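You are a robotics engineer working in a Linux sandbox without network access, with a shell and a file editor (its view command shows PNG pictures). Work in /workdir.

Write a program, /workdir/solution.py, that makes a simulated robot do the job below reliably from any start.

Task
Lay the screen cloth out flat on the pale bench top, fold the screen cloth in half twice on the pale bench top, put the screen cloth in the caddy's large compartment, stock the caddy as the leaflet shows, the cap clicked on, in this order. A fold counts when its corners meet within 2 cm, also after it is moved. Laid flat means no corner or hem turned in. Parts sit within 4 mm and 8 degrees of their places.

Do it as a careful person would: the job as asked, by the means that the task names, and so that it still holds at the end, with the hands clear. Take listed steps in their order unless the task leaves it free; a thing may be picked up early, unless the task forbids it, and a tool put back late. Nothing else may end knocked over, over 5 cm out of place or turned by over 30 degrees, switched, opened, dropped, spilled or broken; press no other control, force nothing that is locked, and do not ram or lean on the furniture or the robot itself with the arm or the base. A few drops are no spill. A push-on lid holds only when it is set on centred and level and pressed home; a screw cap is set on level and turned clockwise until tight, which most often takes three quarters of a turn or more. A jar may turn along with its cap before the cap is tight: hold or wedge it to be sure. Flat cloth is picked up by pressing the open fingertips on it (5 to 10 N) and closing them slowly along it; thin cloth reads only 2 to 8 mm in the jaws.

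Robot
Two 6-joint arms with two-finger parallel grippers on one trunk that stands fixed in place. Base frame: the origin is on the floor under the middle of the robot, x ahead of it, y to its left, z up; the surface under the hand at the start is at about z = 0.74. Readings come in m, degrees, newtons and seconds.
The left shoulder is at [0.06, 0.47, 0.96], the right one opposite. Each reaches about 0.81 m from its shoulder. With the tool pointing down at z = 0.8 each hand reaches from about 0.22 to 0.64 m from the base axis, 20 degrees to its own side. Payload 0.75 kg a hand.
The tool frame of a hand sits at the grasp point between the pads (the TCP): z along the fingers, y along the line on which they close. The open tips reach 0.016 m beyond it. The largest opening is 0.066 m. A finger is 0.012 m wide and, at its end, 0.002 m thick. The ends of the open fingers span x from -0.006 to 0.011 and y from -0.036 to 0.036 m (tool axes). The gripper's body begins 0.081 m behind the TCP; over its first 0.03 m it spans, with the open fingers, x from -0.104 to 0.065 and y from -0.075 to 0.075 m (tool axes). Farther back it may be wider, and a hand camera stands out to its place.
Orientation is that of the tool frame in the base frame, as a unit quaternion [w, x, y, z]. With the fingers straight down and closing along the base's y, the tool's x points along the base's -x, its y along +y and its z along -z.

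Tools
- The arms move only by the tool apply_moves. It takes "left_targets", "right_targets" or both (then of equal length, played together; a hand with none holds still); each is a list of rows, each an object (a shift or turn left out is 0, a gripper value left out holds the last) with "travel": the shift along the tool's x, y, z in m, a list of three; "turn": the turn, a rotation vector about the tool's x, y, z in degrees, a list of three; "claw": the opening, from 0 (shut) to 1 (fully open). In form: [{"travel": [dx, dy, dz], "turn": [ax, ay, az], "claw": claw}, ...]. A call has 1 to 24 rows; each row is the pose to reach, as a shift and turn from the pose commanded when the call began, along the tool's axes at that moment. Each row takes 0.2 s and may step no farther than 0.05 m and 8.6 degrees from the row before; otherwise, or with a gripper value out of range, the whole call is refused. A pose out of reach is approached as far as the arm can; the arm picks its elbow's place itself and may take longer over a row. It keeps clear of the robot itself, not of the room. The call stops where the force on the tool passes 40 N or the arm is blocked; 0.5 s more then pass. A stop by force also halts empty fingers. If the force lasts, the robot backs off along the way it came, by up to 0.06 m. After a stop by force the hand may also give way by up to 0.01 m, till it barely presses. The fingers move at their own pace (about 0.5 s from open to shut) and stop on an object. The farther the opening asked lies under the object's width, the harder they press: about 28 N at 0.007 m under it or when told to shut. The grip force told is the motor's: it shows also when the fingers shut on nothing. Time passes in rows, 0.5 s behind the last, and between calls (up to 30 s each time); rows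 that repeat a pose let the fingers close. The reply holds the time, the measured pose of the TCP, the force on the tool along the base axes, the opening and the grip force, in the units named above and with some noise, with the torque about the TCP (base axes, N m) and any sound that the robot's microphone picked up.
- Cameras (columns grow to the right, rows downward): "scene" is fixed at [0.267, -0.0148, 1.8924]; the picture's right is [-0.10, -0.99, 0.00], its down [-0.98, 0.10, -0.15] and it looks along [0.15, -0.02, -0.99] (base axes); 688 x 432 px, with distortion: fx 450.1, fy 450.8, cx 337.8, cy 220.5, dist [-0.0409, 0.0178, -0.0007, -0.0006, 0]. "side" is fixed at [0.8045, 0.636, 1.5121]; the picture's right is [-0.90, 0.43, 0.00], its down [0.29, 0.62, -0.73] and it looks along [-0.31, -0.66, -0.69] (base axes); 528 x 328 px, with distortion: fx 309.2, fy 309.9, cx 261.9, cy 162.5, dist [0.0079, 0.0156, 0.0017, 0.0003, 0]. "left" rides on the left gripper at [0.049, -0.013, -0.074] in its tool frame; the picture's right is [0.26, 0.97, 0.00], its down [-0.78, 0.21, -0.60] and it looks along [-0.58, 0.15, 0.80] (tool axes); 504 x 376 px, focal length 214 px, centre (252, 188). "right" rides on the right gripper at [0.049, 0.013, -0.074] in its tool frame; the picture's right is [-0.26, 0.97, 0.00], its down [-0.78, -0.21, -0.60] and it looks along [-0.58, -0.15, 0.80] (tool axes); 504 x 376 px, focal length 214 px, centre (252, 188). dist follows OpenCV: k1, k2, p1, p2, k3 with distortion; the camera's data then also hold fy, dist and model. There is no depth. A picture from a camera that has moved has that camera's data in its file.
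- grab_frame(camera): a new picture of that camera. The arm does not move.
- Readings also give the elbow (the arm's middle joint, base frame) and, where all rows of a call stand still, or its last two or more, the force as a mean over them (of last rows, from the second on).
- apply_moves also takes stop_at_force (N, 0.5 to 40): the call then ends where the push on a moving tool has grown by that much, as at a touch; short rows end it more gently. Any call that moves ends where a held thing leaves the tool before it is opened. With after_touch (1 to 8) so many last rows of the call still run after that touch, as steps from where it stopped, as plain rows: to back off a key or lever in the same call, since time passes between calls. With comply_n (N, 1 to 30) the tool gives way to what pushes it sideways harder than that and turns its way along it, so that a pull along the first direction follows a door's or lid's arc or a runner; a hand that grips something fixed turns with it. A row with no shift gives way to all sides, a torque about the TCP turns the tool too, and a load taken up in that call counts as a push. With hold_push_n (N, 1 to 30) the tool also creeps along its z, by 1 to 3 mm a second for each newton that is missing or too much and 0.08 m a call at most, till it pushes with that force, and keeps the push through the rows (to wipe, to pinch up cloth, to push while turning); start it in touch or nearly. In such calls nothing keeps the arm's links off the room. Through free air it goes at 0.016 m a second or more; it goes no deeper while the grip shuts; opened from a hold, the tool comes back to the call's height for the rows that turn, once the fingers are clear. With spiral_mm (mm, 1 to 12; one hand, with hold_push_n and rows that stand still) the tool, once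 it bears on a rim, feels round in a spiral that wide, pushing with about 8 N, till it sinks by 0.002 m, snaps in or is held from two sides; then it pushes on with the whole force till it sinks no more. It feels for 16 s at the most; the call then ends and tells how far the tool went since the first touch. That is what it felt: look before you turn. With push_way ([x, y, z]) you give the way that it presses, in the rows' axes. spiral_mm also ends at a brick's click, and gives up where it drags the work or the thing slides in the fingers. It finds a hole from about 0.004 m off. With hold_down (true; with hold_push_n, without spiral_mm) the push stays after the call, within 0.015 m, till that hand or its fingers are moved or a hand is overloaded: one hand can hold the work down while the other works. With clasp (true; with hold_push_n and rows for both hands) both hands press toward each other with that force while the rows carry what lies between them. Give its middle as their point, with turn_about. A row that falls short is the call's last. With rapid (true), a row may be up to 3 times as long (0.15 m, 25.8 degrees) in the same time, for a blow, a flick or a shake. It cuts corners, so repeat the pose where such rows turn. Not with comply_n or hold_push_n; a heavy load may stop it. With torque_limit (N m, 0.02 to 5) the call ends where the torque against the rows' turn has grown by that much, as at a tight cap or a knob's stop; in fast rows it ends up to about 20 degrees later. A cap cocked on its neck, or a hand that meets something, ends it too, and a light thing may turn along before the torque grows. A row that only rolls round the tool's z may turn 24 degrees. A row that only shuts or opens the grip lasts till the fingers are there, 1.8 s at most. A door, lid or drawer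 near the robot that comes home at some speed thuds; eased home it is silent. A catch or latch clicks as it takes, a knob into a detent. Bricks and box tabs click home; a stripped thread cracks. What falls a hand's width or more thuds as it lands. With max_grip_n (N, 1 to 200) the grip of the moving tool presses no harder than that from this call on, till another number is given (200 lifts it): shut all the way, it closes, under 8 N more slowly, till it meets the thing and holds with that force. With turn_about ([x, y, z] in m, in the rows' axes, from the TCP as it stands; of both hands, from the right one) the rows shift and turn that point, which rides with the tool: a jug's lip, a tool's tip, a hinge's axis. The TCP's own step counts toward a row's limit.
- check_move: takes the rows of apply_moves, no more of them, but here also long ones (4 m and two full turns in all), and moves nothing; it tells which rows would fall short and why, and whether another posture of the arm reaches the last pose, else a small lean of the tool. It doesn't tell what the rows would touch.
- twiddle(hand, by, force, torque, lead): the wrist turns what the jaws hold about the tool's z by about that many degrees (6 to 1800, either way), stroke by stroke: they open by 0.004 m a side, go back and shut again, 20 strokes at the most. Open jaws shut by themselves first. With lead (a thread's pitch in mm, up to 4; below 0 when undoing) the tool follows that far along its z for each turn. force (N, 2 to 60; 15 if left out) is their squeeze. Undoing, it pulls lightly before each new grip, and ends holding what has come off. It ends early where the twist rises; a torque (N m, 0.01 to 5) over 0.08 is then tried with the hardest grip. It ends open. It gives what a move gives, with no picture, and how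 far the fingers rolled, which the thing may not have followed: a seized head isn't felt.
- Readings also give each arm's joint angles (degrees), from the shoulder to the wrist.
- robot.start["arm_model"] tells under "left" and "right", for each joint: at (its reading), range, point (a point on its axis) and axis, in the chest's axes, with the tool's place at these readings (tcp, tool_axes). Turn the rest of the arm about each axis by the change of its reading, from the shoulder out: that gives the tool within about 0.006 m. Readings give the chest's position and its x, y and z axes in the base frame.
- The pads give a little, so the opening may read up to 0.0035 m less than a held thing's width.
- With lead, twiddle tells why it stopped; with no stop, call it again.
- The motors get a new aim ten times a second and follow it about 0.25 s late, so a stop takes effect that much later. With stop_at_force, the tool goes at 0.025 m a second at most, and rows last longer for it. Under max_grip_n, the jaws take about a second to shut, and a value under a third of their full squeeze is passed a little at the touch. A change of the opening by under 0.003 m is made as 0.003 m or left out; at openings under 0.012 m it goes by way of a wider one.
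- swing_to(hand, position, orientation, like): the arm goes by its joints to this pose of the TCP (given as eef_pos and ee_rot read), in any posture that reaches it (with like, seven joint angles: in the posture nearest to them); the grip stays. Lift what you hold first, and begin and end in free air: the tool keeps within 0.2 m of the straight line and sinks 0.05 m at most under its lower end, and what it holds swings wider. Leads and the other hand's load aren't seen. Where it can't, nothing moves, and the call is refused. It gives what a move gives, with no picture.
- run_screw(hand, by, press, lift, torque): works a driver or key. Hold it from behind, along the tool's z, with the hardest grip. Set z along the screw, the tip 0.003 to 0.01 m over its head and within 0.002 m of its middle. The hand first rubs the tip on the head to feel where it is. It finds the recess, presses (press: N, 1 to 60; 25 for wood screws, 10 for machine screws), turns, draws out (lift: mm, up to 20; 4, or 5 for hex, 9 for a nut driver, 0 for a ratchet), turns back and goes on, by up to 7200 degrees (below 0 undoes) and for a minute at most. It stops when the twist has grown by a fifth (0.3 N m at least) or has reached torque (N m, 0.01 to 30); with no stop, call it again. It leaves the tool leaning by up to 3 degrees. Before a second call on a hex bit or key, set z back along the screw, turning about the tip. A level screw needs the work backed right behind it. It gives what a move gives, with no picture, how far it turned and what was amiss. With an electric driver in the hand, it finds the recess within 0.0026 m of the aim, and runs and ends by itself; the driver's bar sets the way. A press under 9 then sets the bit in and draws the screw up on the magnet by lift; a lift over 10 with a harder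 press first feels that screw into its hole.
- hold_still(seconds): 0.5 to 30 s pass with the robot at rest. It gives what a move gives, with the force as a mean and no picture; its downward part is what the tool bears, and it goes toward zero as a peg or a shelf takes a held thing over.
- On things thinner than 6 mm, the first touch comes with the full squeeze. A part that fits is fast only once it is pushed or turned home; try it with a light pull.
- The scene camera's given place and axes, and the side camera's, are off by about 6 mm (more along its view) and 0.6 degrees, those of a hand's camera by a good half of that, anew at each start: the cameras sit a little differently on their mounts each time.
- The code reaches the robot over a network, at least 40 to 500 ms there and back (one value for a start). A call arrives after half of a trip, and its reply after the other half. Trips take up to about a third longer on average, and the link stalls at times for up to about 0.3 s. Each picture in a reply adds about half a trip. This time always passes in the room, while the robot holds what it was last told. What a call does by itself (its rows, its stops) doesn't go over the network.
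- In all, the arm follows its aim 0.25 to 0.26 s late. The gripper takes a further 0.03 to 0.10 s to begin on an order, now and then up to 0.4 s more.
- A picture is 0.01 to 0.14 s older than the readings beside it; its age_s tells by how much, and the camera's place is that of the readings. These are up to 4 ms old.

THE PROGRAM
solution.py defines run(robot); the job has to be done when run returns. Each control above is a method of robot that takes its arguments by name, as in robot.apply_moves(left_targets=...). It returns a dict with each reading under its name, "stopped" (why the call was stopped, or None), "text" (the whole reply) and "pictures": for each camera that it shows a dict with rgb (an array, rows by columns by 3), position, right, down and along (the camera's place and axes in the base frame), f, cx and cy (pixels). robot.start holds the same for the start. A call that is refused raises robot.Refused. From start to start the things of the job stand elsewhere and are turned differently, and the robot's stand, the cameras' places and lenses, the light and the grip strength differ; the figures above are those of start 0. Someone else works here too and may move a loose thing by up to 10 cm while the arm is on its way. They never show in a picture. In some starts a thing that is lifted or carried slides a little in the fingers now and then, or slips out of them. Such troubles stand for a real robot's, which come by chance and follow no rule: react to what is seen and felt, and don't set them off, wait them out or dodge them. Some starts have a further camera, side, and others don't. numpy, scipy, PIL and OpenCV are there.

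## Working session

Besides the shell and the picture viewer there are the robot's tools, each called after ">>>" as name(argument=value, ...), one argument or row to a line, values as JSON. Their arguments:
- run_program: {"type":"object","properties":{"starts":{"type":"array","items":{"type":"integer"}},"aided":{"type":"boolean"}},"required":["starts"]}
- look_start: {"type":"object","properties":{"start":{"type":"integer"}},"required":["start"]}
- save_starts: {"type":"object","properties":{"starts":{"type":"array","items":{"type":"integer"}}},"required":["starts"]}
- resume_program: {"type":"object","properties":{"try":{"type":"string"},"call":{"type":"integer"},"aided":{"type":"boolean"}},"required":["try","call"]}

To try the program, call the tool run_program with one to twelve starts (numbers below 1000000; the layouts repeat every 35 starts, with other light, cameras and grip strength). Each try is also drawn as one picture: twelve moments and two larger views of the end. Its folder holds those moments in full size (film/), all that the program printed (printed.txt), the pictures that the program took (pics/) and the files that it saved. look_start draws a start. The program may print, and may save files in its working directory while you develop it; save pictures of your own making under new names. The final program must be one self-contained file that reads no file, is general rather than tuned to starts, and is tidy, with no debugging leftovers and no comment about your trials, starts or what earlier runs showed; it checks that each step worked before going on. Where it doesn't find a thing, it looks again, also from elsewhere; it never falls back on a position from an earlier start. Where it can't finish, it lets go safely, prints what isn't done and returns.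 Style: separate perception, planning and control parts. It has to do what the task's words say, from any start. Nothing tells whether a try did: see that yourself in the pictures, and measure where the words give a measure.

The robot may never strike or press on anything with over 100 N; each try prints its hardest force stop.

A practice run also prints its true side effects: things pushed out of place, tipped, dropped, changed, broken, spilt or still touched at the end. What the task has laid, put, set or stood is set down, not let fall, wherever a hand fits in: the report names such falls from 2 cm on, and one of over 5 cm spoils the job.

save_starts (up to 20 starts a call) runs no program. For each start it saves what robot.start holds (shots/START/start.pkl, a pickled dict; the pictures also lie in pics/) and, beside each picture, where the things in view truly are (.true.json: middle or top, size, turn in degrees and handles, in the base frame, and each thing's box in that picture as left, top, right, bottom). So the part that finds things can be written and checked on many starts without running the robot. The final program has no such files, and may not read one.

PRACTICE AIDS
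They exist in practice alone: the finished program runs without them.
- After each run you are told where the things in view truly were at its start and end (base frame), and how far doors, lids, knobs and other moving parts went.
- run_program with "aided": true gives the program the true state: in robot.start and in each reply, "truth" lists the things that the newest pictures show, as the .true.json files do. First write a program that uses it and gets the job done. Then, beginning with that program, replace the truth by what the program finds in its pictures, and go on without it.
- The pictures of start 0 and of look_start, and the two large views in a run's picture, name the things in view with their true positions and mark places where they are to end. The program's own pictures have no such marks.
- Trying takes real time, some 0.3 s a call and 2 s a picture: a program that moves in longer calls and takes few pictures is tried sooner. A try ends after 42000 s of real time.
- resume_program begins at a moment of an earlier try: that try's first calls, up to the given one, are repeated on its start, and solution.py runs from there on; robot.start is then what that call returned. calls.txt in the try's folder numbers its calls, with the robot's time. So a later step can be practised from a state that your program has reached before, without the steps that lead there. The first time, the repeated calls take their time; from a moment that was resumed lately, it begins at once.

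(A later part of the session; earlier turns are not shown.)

View /workdir/view/a.png

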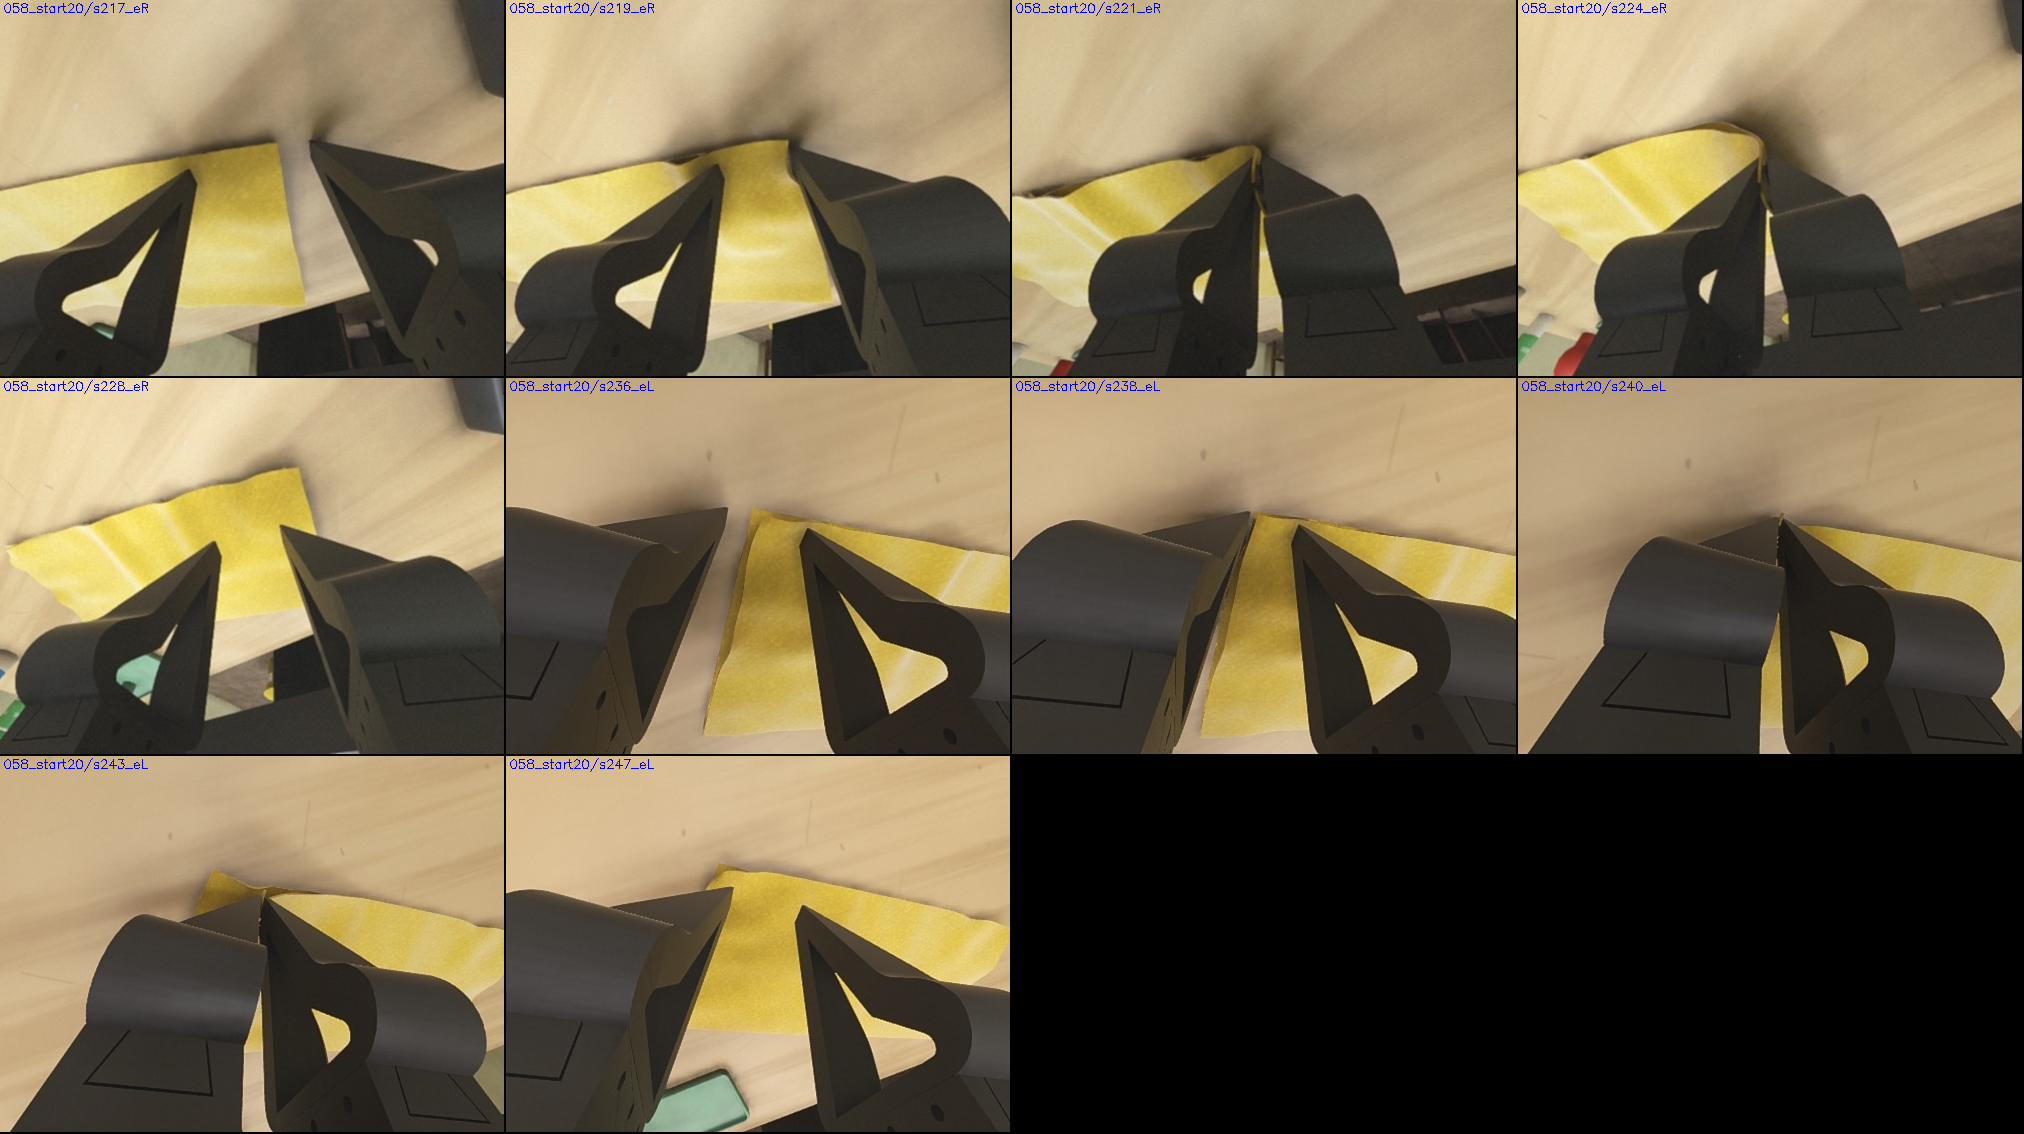

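```bash
cd /workdir/dev; ls ../runs | tail -3; python3 - <<'EOF'
from ed import *
rep('34_plan_folds.py',"opposite - 0.021 * inward, 5)","opposite - TUNE['last'] * inward, 5)")
rep('34_plan_folds.py',"(closed + 0.025 * inward, places[-1])","(closed + TUNE['lin'] * inward, places[-1])")
rep('34_plan_folds.py',"drag2=0.025)","drag2=0.025, last=0.021, lin=0.025, wider=0.0)")
rep('34_plan_folds.py',"0.033, key[3:]]","0.033, key[3], key[4] + TUNE['wider']]")
s=open('t11.py').read()
s=s.replace("V={**BASE,**VAR.get(RUN,{})}","V={**BASE,**VAR.get(RUN,{})}; TUNE.update({k:v for k,v in V.items() if k in TUNE})")
s=s.replace("4.0,V['H0']); trace(rig,'g0')","4.0,V['H0']); trace(rig,'g0')\n    if V['H0']>V['rest']+0.004: rig.move('right',steps[0].above(V['rest']),speed=0.08)")
s=s.replace("else (SPINE_LIFT,SPINE_LIFT)),'g%d'%(k+1))","else (V['z'],V['z'])),'g%d'%(k+1))").replace("regrip(rig,'right',g,V['z'],","regrip(rig,'right',g,V['z'] if k==len(steps)-2 else V.get('zm',V['z']),")
s=s.replace("regrip(rig,'left',grip,V['zl'],SPINE_LIFT,SPINE_LIFT,'left')","regrip(rig,'left',grip,V['zl'],V['zl'],V['zl'],'left'); trace(rig,'both'); shot(rig.look('left'),'both'); shot(rig.look('right'),'both')")
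s=s.replace("    rig.move(side,grip.above(H),grip.above(rest),speed=0.08)","    if H>z: rig.move(side,grip.above(H),grip.above(rest),speed=0.08)")
s=s.replace("log(RUN,START,V)","log(RUN,START,VAR.get(RUN))")
open('t11.py','w').write(s)
EOF
cat > var.py <<'EOF'
BASE.update(tr=0)
VAR.update({59:dict(n=3,zm=0.012,z=0.02,H=0.04,rest=0.025,zl=0.02,H0=0.03),
60:dict(n=2,z=0.014,H0=0.05,rest=0.028,zl=0.024,last=0.014),
61:dict(n=4,zm=0.016,z=0.024,H=0.04,rest=0.026,zl=0.022,last=0.014,lin=0.018,wider=0.004),
62:dict(n=4,zm=0.012,z=0.012,H=0.02,rest=0.02,zl=0.016,last=0.014,lin=0.018,wider=0.004),
})
EOF
cat > r.sh <<'EOF'
cd /workdir/runs; for r in "$@"; do cat 0*$(printf %d $((10#$r)))_start*/log.txt 2>/dev/null | grep -v -E 'site|hold|order|plan|corners|area|pinched|real|rolls' | sed -E 's/^\[[0-9]+ t[0-9]+\] //; s/ +/ /g; s/\[ /[/g; /hang|laid/s/gath o [0-9]+ i [0-9]+ //' | cut -c1-170; done
EOF
sed -i 's/cat 0\*\$(printf %d \$((10#\$r)))_start/cat $(printf %03d $r)_start/' r.sh; python3 build.py dbg.py t11.py; python3 d11.py | tail -3
```

```text
056_start20
057_start20
058_start20
[44 t92] TR laid 45 u [-189 -103  178   92] v [-126  155   69 -212] z [1 1 1 1] tipz 12 max 416 top 10 gath o 6 i 6 w [0.0032, 0.0032]
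[51 t107] carry plan [404.9, -116.7] -107 45
```

>>> resume_program(
  try="055_start20",
  call=210,
  aided=true,
)

```text
start 20: the program ran to its end; ended at 484 s after 39 calls; force stops 0; side effects: none; picture: runs/059_start20/film.png
truly, at the start (base frame, m): screen cloth middle [0.515, 0.148, 0.762], its own corners [[0.612, 0.183, 0.747], [0.561, 0.202, 0.741], [0.436, 0.192, 0.741], [0.546, 0.013, 0.748]], 24% lying open; pale bench top top [0.645, -0.14, 0.74], turned 90.0 degrees; caddy's large compartment top [0.464, -0.435, 0.744], turned -90.0 degrees; screen cleaner middle [0.472, -0.044, 0.799], turned 46.0 degrees; dusting brush middle [0.312, 0.182, 0.8], turned -87.0 degrees; swab tube middle [0.419, 0.362, 0.785], turned -159.0 degrees; air bulb middle [0.309, 0.033, 0.801], turned 146.0 degrees; pump cap middle [0.322, 0.261, 0.759], turned -81.0 degrees; supplies tray middle [0.312, 0.177, 0.749], turned -87.0 degrees
truly, at the end (base frame, m): screen cloth middle [0.436, -0.035, 0.745], its own corners [[0.546, -0.025, 0.741], [0.499, 0.025, 0.743], [0.505, 0.021, 0.741], [0.543, -0.021, 0.743]], 30% lying open; pale bench top top [0.645, -0.14, 0.74], turned 90.0 degrees; caddy's large compartment top [0.464, -0.435, 0.744], turned -90.0 degrees; screen cleaner middle [0.488, 0.274, 0.799], turned 90.0 degrees; dusting brush middle [0.312, 0.182, 0.8], turned -87.0 degrees; swab tube middle [0.419, 0.362, 0.785], turned -159.0 degrees; air bulb middle [0.329, 0.395, 0.801], turned -154.0 degrees; pump cap middle [0.322, 0.261, 0.759], turned -81.0 degrees; supplies tray middle [0.312, 0.177, 0.749], turned -87.0 degrees
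```

>>> resume_program(
  try="055_start20",
  call=210,
  aided=true,
)

```text
start 20: the program ran to its end; ended at 478 s after 35 calls; force stops 0; side effects: none; picture: runs/060_start20/film.png
truly, at the start (base frame, m): screen cloth middle [0.515, 0.148, 0.762], its own corners [[0.612, 0.183, 0.747], [0.561, 0.202, 0.741], [0.436, 0.192, 0.741], [0.546, 0.013, 0.748]], 24% lying open; pale bench top top [0.645, -0.14, 0.74], turned 90.0 degrees; caddy's large compartment top [0.464, -0.435, 0.744], turned -90.0 degrees; screen cleaner middle [0.472, -0.044, 0.799], turned 46.0 degrees; dusting brush middle [0.312, 0.182, 0.8], turned -87.0 degrees; swab tube middle [0.419, 0.362, 0.785], turned -159.0 degrees; air bulb middle [0.309, 0.033, 0.801], turned 146.0 degrees; pump cap middle [0.322, 0.261, 0.759], turned -81.0 degrees; supplies tray middle [0.312, 0.177, 0.749], turned -87.0 degrees
truly, at the end (base frame, m): screen cloth middle [0.419, -0.029, 0.745], its own corners [[0.516, 0.005, 0.741], [0.49, 0.017, 0.741], [0.479, 0.049, 0.745], [0.455, 0.021, 0.741]], 28% lying open; pale bench top top [0.645, -0.14, 0.74], turned 90.0 degrees; caddy's large compartment top [0.464, -0.435, 0.744], turned -90.0 degrees; screen cleaner middle [0.488, 0.274, 0.799], turned 90.0 degrees; dusting brush middle [0.312, 0.182, 0.8], turned -87.0 degrees; swab tube middle [0.419, 0.362, 0.785], turned -159.0 degrees; air bulb middle [0.329, 0.395, 0.801], turned -154.0 degrees; pump cap middle [0.322, 0.261, 0.759], turned -81.0 degrees; supplies tray middle [0.312, 0.177, 0.749], turned -87.0 degrees
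```

>>> resume_program(
  try="055_start20",
  call=210,
  aided=true,
)

```text
start 20: the program ran to its end; ended at 487 s after 41 calls; force stops 0; side effects: none; picture: runs/061_start20/film.png
truly, at the start (base frame, m): screen cloth middle [0.515, 0.148, 0.762], its own corners [[0.612, 0.183, 0.747], [0.561, 0.202, 0.741], [0.436, 0.192, 0.741], [0.546, 0.013, 0.748]], 24% lying open; pale bench top top [0.645, -0.14, 0.74], turned 90.0 degrees; caddy's large compartment top [0.464, -0.435, 0.744], turned -90.0 degrees; screen cleaner middle [0.472, -0.044, 0.799], turned 46.0 degrees; dusting brush middle [0.312, 0.182, 0.8], turned -87.0 degrees; swab tube middle [0.419, 0.362, 0.785], turned -159.0 degrees; air bulb middle [0.309, 0.033, 0.801], turned 146.0 degrees; pump cap middle [0.322, 0.261, 0.759], turned -81.0 degrees; supplies tray middle [0.312, 0.177, 0.749], turned -87.0 degrees
truly, at the end (base frame, m): screen cloth middle [0.406, -0.042, 0.745], its own corners [[0.495, 0.002, 0.741], [0.482, 0.016, 0.741], [0.441, 0.06, 0.741], [0.424, 0.04, 0.741]], 30% lying open; pale bench top top [0.645, -0.14, 0.74], turned 90.0 degrees; caddy's large compartment top [0.464, -0.435, 0.744], turned -90.0 degrees; screen cleaner middle [0.488, 0.274, 0.799], turned 90.0 degrees; dusting brush middle [0.312, 0.182, 0.8], turned -87.0 degrees; swab tube middle [0.419, 0.362, 0.785], turned -159.0 degrees; air bulb middle [0.329, 0.395, 0.801], turned -154.0 degrees; pump cap middle [0.322, 0.261, 0.759], turned -81.0 degrees; supplies tray middle [0.312, 0.177, 0.749], turned -87.0 degrees
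```

>>> resume_program(
  try="055_start20",
  call=210,
  aided=true,
)

```text
start 20: the program ran to its end; ended at 486 s after 41 calls; force stops 0; side effects: none; picture: runs/062_start20/film.png
truly, at the start (base frame, m): screen cloth middle [0.515, 0.148, 0.762], its own corners [[0.612, 0.183, 0.747], [0.561, 0.202, 0.741], [0.436, 0.192, 0.741], [0.546, 0.013, 0.748]], 24% lying open; pale bench top top [0.645, -0.14, 0.74], turned 90.0 degrees; caddy's large compartment top [0.464, -0.435, 0.744], turned -90.0 degrees; screen cleaner middle [0.472, -0.044, 0.799], turned 46.0 degrees; dusting brush middle [0.312, 0.182, 0.8], turned -87.0 degrees; swab tube middle [0.419, 0.362, 0.785], turned -159.0 degrees; air bulb middle [0.309, 0.033, 0.801], turned 146.0 degrees; pump cap middle [0.322, 0.261, 0.759], turned -81.0 degrees; supplies tray middle [0.312, 0.177, 0.749], turned -87.0 degrees
truly, at the end (base frame, m): screen cloth middle [0.418, -0.05, 0.744], its own corners [[0.497, -0.01, 0.741], [0.493, 0.022, 0.743], [0.499, 0.026, 0.741], [0.494, -0.006, 0.741]], 28% lying open; pale bench top top [0.645, -0.14, 0.74], turned 90.0 degrees; caddy's large compartment top [0.464, -0.435, 0.744], turned -90.0 degrees; screen cleaner middle [0.488, 0.274, 0.799], turned 90.0 degrees; dusting brush middle [0.312, 0.182, 0.8], turned -87.0 degrees; swab tube middle [0.419, 0.362, 0.785], turned -159.0 degrees; air bulb middle [0.329, 0.395, 0.801], turned -154.0 degrees; pump cap middle [0.322, 0.261, 0.759], turned -81.0 degrees; supplies tray middle [0.312, 0.177, 0.749], turned -87.0 degrees
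```

```bash
bash /workdir/dev/r.sh 59 60 61 62
```

```text
59 20 {'n': 3, 'zm': 0.012, 'z': 0.02, 'H': 0.04, 'rest': 0.025, 'zl': 0.02, 'H0': 0.03}
TR g0 u [-140 -138 143 135] v [104 102 106 101] z [7 5 1 3] tipz 32 max 283 top 48 gath o 9 i 6 w [0.0317, 0.0035]
TR both u [-120 -116 130 121] v [5 2 -6 -9] z [7 5 1 3] tipz 21 max 250 top 33 gath o 27 i 24 w [0.0026, 0.0086]
TR hang u [8 17 2 6] v [33 34 -3 -4] z [51 55 19 38] tipz 170 max 54 top 182 w [0.0026, 0.0086]
TR laid 45 u [100 103 133 135] v [60 56 7 0] z [1 2 2 3] tipz 14 max 69 top 26 w [0.0026, 0.009]
LAYERS u [124 127 151 153] v [104 99 48 41] z [1 3 1 3] max 69 top 0.76 share 1.13 [153.3, 196.3]
60 20 {'n': 2, 'z': 0.014, 'H0': 0.05, 'rest': 0.028, 'zl': 0.024, 'last': 0.014}
TR g0 u [-136 -133 134 125] v [110 106 107 102] z [7 5 1 3] tipz 51 max 269 top 67 gath o 16 i 14 w [0.0317, 0.0035]
TR both u [-132 -130 134 126] v [-6 -9 -11 -16] z [7 5 1 3] tipz 13 max 266 top 42 gath o 18 i 15 w [0.0035, 0.0022]
TR hang u [-17 -26 -8 18] v [9 -23 -30 -3] z [36 14 6 44] tipz 168 max 57 top 185 w [0.0035, 0.0022]
TR laid 45 u [120 117 151 124] v [13 -50 -35 -15] z [1 1 7 2] tipz 9 max 63 top 31 w [0.0035, 0.0019]
LAYERS u [138 139 171 143] v [87 24 41 59] z [1 1 5 1] max 63 top 0.764 share 1.06 [161.6, 168.3]
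61 20 {'n': 4, 'zm': 0.016, 'z': 0.024, 'H': 0.04, 'rest': 0.026, 'zl': 0.022, 'last': 0.014, 'lin': 0.018, 'wider': 0.004}
TR g0 u [-136 -140 146 138] v [109 110 112 107] z [7 8 1 3] tipz 22 max 286 top 36 gath o 10 i 4 w [0.0317, 0.0042]
TR both u [-116 -130 131 122] v [-3 -8 -6 -9] z [3 11 1 4] tipz 25 max 261 top 42 gath o 28 i 17 w [0.0035, 0.0022]
TR hang u [-14 -18 -1 2] v [-6 -51 -46 -13] z [34 6 2 38] tipz 167 max 53 top 189 w [0.0035, 0.0022]
TR laid 45 u [116 141 164 128] v [4 -73 -59 -11] z [1 1 1 1] tipz 12 max 81 top 37 w [0.0035, 0.0019]
LAYERS u [135 166 187 148] v [73 -1 14 59] z [1 1 1 1] max 81 top 0.771 share 1.13 [165.1, 184.4]
62 20 {'n': 4, 'zm': 0.012, 'z': 0.012, 'H': 0.02, 'rest': 0.02, 'zl': 0.016, 'last': 0.014, 'lin': 0.018, 'wider': 0.004}
TR g0 u [-137 -136 145 136] v [110 107 113 109] z [8 6 1 3] tipz 22 max 282 top 41 gath o 11 i 7 w [0.0317, 0.0038]
TR both u [-106 -103 133 130] v [8 7 3 -3] z [7 5 1 3] tipz 12 max 239 top 34 gath o 29 i 29 w [0.0038, 0.0051]
TR hang u [-20 -18 -8 -5] v [10 8 2 -4] z [55 55 21 31] tipz 166 max 37 top 188 w [0.0038, 0.0051]
TR laid 45 u [103 106 139 134] v [12 8 8 3] z [1 1 1 3] tipz 13 max 36 top 33 w [0.0038, 0.0048]
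LAYERS u [130 133 166 161] v [77 73 73 68] z [1 1 1 3] max 36 top 0.754 share 1.11 [149.3, 166.9]
```

```bash
cd /workdir/dev; python3 - <<'EOF'
s=open('t11.py').read()
a=s.index("    for k,g in enumerate(steps[1:]):"); b=s.index("    z=[p.tip[2] for p in paths['left']]")
s=s[:a]+'''    prog=[(g,V.get('zm',V['z']),V['H'],V['rest']) for g in steps[1:-1]]+[(steps[-1],*q) for q in V['ends']]
    for k,(g,*q) in enumerate(prog):
        rig.grip({'right':g.opening}); regrip(rig,'right',g,*q,'g%d'%(k+1)); trace(rig,'g%d'%(k+1))
    rig.travel({"left": grip.hovering(rig.errors["left"])}, openings={"left": grip.opening}); rig.move("left", grip.above(0.055))
    for q in V['lends']:
        if rig.arms['left'].opening<0.01: rig.grip({'left':grip.opening})
        regrip(rig,'left',grip,*q,'left')
    trace(rig,'both'); shot(rig.look('left'),'both'); shot(rig.look('right'),'both')
'''+s[b:]
s=s.replace("trace(rig,'hang',bar_way(rig))\n    for j","trace(rig,'hang',bar_way(rig)); FILM.append('hang'); film(rig,'hang',['side'])\n    for j")
open('t11.py','w').write(s)
EOF
cat > var.py <<'EOF'
BASE.update(tr=0,last=0.014,lin=0.02,wider=0.004,ends=[(0.016,0.026,0.026),(0.028,0,0)],lends=[(0.02,0,0)])
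VAR.update({63:dict(),
64:dict(ends=[(0.022,0,0)],lends=[(0.012,0.026,0.026),(0.028,0,0)]),
65:dict(n=6,zm=0.012,H=0.02,rest=0.02,op=0.026,ends=[(0.014,0,0)],lends=[(0.016,0,0)]),
})
EOF
sed -i "s/ | cut -c1-170/ | sed -E '\/TR g\/s\/ v .*tipz\/ tipz\/; \/TR g\/s\/max [0-9]+ \/\/; s\/\\\\[0.03[0-9]*, \/[\/' | cut -c1-170/" r.sh; cat r.sh; python3 build.py dbg.py t11.py; python3 d11.py | tail -3
```

```text
cd /workdir/runs; for r in "$@"; do cat $(printf %03d $r)_start*/log.txt 2>/dev/null | grep -v -E 'site|hold|order|plan|corners|area|pinched|real|rolls' | sed -E 's/^\[[0-9]+ t[0-9]+\] //; s/ +/ /g; s/\[ /[/g; /hang|laid/s/gath o [0-9]+ i [0-9]+ //' | sed -E '/TR g/s/ v .*tipz/ tipz/; /TR g/s/max [0-9]+ //; s/\[0.03[0-9]*, /[/' | cut -c1-170; done
[54 t99] TR laid 45 u [-189 -103  178   92] v [-134  147   61 -220] z [1 1 1 1] tipz 12 max 416 top 10 gath o 6 i 6 w [0.0032, 0.0032]
[61 t114] carry plan [404.9, -116.7] -107 45
```

>>> resume_program(
  try="055_start20",
  call=210,
  aided=true,
)

```text
start 20: the program ran to its end; ended at 500 s after 55 calls; force stops 0; side effects: none; picture: runs/063_start20/film.png
truly, at the start (base frame, m): screen cloth middle [0.515, 0.148, 0.762], its own corners [[0.612, 0.183, 0.747], [0.561, 0.202, 0.741], [0.436, 0.192, 0.741], [0.546, 0.013, 0.748]], 24% lying open; pale bench top top [0.645, -0.14, 0.74], turned 90.0 degrees; caddy's large compartment top [0.464, -0.435, 0.744], turned -90.0 degrees; screen cleaner middle [0.472, -0.044, 0.799], turned 46.0 degrees; dusting brush middle [0.312, 0.182, 0.8], turned -87.0 degrees; swab tube middle [0.419, 0.362, 0.785], turned -159.0 degrees; air bulb middle [0.309, 0.033, 0.801], turned 146.0 degrees; pump cap middle [0.322, 0.261, 0.759],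 turned -81.0 degrees; supplies tray middle [0.312, 0.177, 0.749], turned -87.0 degrees
truly, at the end (base frame, m): screen cloth middle [0.42, -0.041, 0.744], its own corners [[0.506, 0.011, 0.741], [0.488, 0.018, 0.746], [0.493, 0.023, 0.743], [0.497, 0.022, 0.741]], 27% lying open; pale bench top top [0.645, -0.14, 0.74], turned 90.0 degrees; caddy's large compartment top [0.464, -0.435, 0.744], turned -90.0 degrees; screen cleaner middle [0.488, 0.274, 0.799], turned 90.0 degrees; dusting brush middle [0.312, 0.182, 0.8], turned -87.0 degrees; swab tube middle [0.419, 0.362, 0.785], turned -159.0 degrees; air bulb middle [0.329, 0.395, 0.801], turned -154.0 degrees; pump cap middle [0.322, 0.261, 0.759], turned -81.0 degrees; supplies tray middle [0.312, 0.177, 0.749], turned -87.0 degrees
```

>>> resume_program(
  try="055_start20",
  call=210,
  aided=true,
)

```text
start 20: the program ran to its end; ended at 501 s after 54 calls; force stops 0; side effects: none; picture: runs/064_start20/film.png
truly, at the start (base frame, m): screen cloth middle [0.515, 0.148, 0.762], its own corners [[0.612, 0.183, 0.747], [0.561, 0.202, 0.741], [0.436, 0.192, 0.741], [0.546, 0.013, 0.748]], 24% lying open; pale bench top top [0.645, -0.14, 0.74], turned 90.0 degrees; caddy's large compartment top [0.464, -0.435, 0.744], turned -90.0 degrees; screen cleaner middle [0.472, -0.044, 0.799], turned 46.0 degrees; dusting brush middle [0.312, 0.182, 0.8], turned -87.0 degrees; swab tube middle [0.419, 0.362, 0.785], turned -159.0 degrees; air bulb middle [0.309, 0.033, 0.801], turned 146.0 degrees; pump cap middle [0.322, 0.261, 0.759], turned -81.0 degrees; supplies tray middle [0.312, 0.177, 0.749], turned -87.0 degrees
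truly, at the end (base frame, m): screen cloth middle [0.42, -0.045, 0.744], its own corners [[0.502, 0.012, 0.741], [0.49, 0.017, 0.747], [0.493, 0.023, 0.743], [0.493, 0.023, 0.741]], 27% lying open; pale bench top top [0.645, -0.14, 0.74], turned 90.0 degrees; caddy's large compartment top [0.464, -0.435, 0.744], turned -90.0 degrees; screen cleaner middle [0.488, 0.274, 0.799], turned 90.0 degrees; dusting brush middle [0.312, 0.182, 0.8], turned -87.0 degrees; swab tube middle [0.419, 0.362, 0.785], turned -159.0 degrees; air bulb middle [0.329, 0.395, 0.801], turned -154.0 degrees; pump cap middle [0.322, 0.261, 0.759], turned -81.0 degrees; supplies tray middle [0.312, 0.177, 0.749], turned -87.0 degrees
```

>>> resume_program(
  try="055_start20",
  call=210,
  aided=true,
)

```text
start 20: the program ran to its end; ended at 499 s after 55 calls; force stops 0; side effects: none; picture: runs/065_start20/film.png
truly, at the start (base frame, m): screen cloth middle [0.515, 0.148, 0.762], its own corners [[0.612, 0.183, 0.747], [0.561, 0.202, 0.741], [0.436, 0.192, 0.741], [0.546, 0.013, 0.748]], 24% lying open; pale bench top top [0.645, -0.14, 0.74], turned 90.0 degrees; caddy's large compartment top [0.464, -0.435, 0.744], turned -90.0 degrees; screen cleaner middle [0.472, -0.044, 0.799], turned 46.0 degrees; dusting brush middle [0.312, 0.182, 0.8], turned -87.0 degrees; swab tube middle [0.419, 0.362, 0.785], turned -159.0 degrees; air bulb middle [0.309, 0.033, 0.801], turned 146.0 degrees; pump cap middle [0.322, 0.261, 0.759], turned -81.0 degrees; supplies tray middle [0.312, 0.177, 0.749], turned -87.0 degrees
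truly, at the end (base frame, m): screen cloth middle [0.42, -0.044, 0.744], its own corners [[0.502, 0.012, 0.741], [0.49, 0.016, 0.747], [0.495, 0.022, 0.742], [0.493, 0.021, 0.741]], 27% lying open; pale bench top top [0.645, -0.14, 0.74], turned 90.0 degrees; caddy's large compartment top [0.464, -0.435, 0.744], turned -90.0 degrees; screen cleaner middle [0.488, 0.274, 0.799], turned 90.0 degrees; dusting brush middle [0.312, 0.182, 0.8], turned -87.0 degrees; swab tube middle [0.419, 0.362, 0.785], turned -159.0 degrees; air bulb middle [0.329, 0.395, 0.801], turned -154.0 degrees; pump cap middle [0.322, 0.261, 0.759], turned -81.0 degrees; supplies tray middle [0.312, 0.177, 0.749], turned -87.0 degrees
```

```bash
bash /workdir/dev/r.sh 63 64 65; cd /workdir/dev; python3 z.py 4 '063_start20/s*both.jpg' '063_start20/s*laid.jpg' '063_start20/c*.pkl' '064_start20/s*both.jpg' '064_start20/s*laid.jpg' '064_start20/c*.pkl' '065_start20/s*both.jpg' '065_start20/s*laid.jpg' '065_start20/c*.pkl'
```

```text
63 20 {}
TR g0 u [-144 -141 145 137] tipz 22 top 37 gath o 6 i 4 w [0.0045]
TR g1 u [-135 -133 144 136] tipz 22 top 32 gath o 12 i 9 w [0.0026]
TR g2 u [-133 -132 139 130] tipz 18 top 33 gath o 16 i 12 w [0.0029]
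TR g3 u [-125 -124 132 124] tipz 22 top 37 gath o 23 i 19 w [0.0035]
TR g4 u [-119 -116 113 111] tipz 28 top 49 gath o 32 i 33 w [0.0045]
TR g5 u [-120 -118 111 109] tipz 32 top 43 gath o 32 i 32 w [0.0038]
TR both u [-121 -118 111 109] v [10 8 9 4] z [6 4 1 3] tipz 32 max 233 top 43 gath o 32 i 32 w [0.009, 0.0038]
TR hang u [-3 -4 11 12] v [13 7 -2 -8] z [32 28 26 37] tipz 168 max 26 top 180 w [0.009, 0.0038]
TR laid 45 u [127 136 137 131] v [15 3 0 -5] z [1 1 3 6] tipz 11 max 21 top 28 w [0.009, 0.0032]
LAYERS u [143 153 153 147] v [82 72 68 63] z [1 1 3 6] max 20 top 0.759 share 1.05 [153.8, 155.9]
64 20 {'ends': [(0.022, 0, 0)], 'lends': [(0.012, 0.026, 0.026), (0.028, 0, 0)]}
TR g0 u [-146 -144 145 137] tipz 22 top 37 gath o 6 i 3 w [0.0045]
TR g1 u [-137 -136 145 137] tipz 22 top 32 gath o 10 i 7 w [0.0026]
TR g2 u [-134 -132 140 131] tipz 18 top 33 gath o 14 i 11 w [0.0035]
TR g3 u [-129 -128 132 122] tipz 22 top 39 gath o 21 i 17 w [0.0038]
TR g4 u [-128 -127 132 123] tipz 21 top 39 gath o 21 i 18 w [0.0035]
TR both u [-128 -126 129 120] v [2 -1 -6 -11] z [7 5 1 3] tipz 21 max 256 top 46 gath o 23 i 20 w [0.0038, 0.0035]
TR hang u [-12 -11 3 6] v [14 8 6 2] z [32 28 26 38] tipz 168 max 23 top 183 w [0.0038, 0.0035]
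TR laid 45 u [128 137 137 131] v [10 0 1 -2] z [1 1 3 7] tipz 12 max 14 top 28 w [0.0038, 0.0032]
LAYERS u [145 155 155 148] v [80 70 70 67] z [1 1 3 7] max 14 top 0.756 share 1.03 [152.2, 154.8]
65 20 {'n': 6, 'zm': 0.012, 'H': 0.02, 'rest': 0.02, 'op': 0.026, 'ends': [(0.014, 0, 0)], 'lends': [(0.016, 0, 0)]}
TR g0 u [-144 -142 145 137] tipz 21 top 37 gath o 6 i 3 w [0.0042]
TR g1 u [-145 -144 141 133] tipz 22 top 38 gath o 8 i 4 w [0.0042]
TR g2 u [-141 -140 142 134] tipz 22 top 38 gath o 9 i 6 w [0.0038]
TR g3 u [-138 -139 136 128] tipz 21 top 38 gath o 14 i 10 w [0.0038]
TR g4 u [-134 -133 134 126] tipz 21 top 38 gath o 17 i 13 w [0.0038]
TR g5 u [-134 -133 133 124] tipz 15 top 33 gath o 18 i 14 w [0.0035]
TR both u [-134 -133 133 124] v [2 -1 1 -3] z [7 5 1 3] tipz 15 max 267 top 31 gath o 18 i 14 w [0.0035, 0.0035]
TR hang u [-14 -12 1 6] v [10 6 4 0] z [34 31 27 41] tipz 169 max 23 top 183 w [0.0035, 0.0035]
TR laid 45 u [126 134 136 129] v [11 0 2 -2] z [1 1 2 7] tipz 11 max 14 top 28 w [0.0035, 0.0035]
LAYERS u [145 152 154 147] v [79 69 71 67] z [1 1 2 7] max 14 top 0.757 share 1.03 [151.5, 154.1]
```

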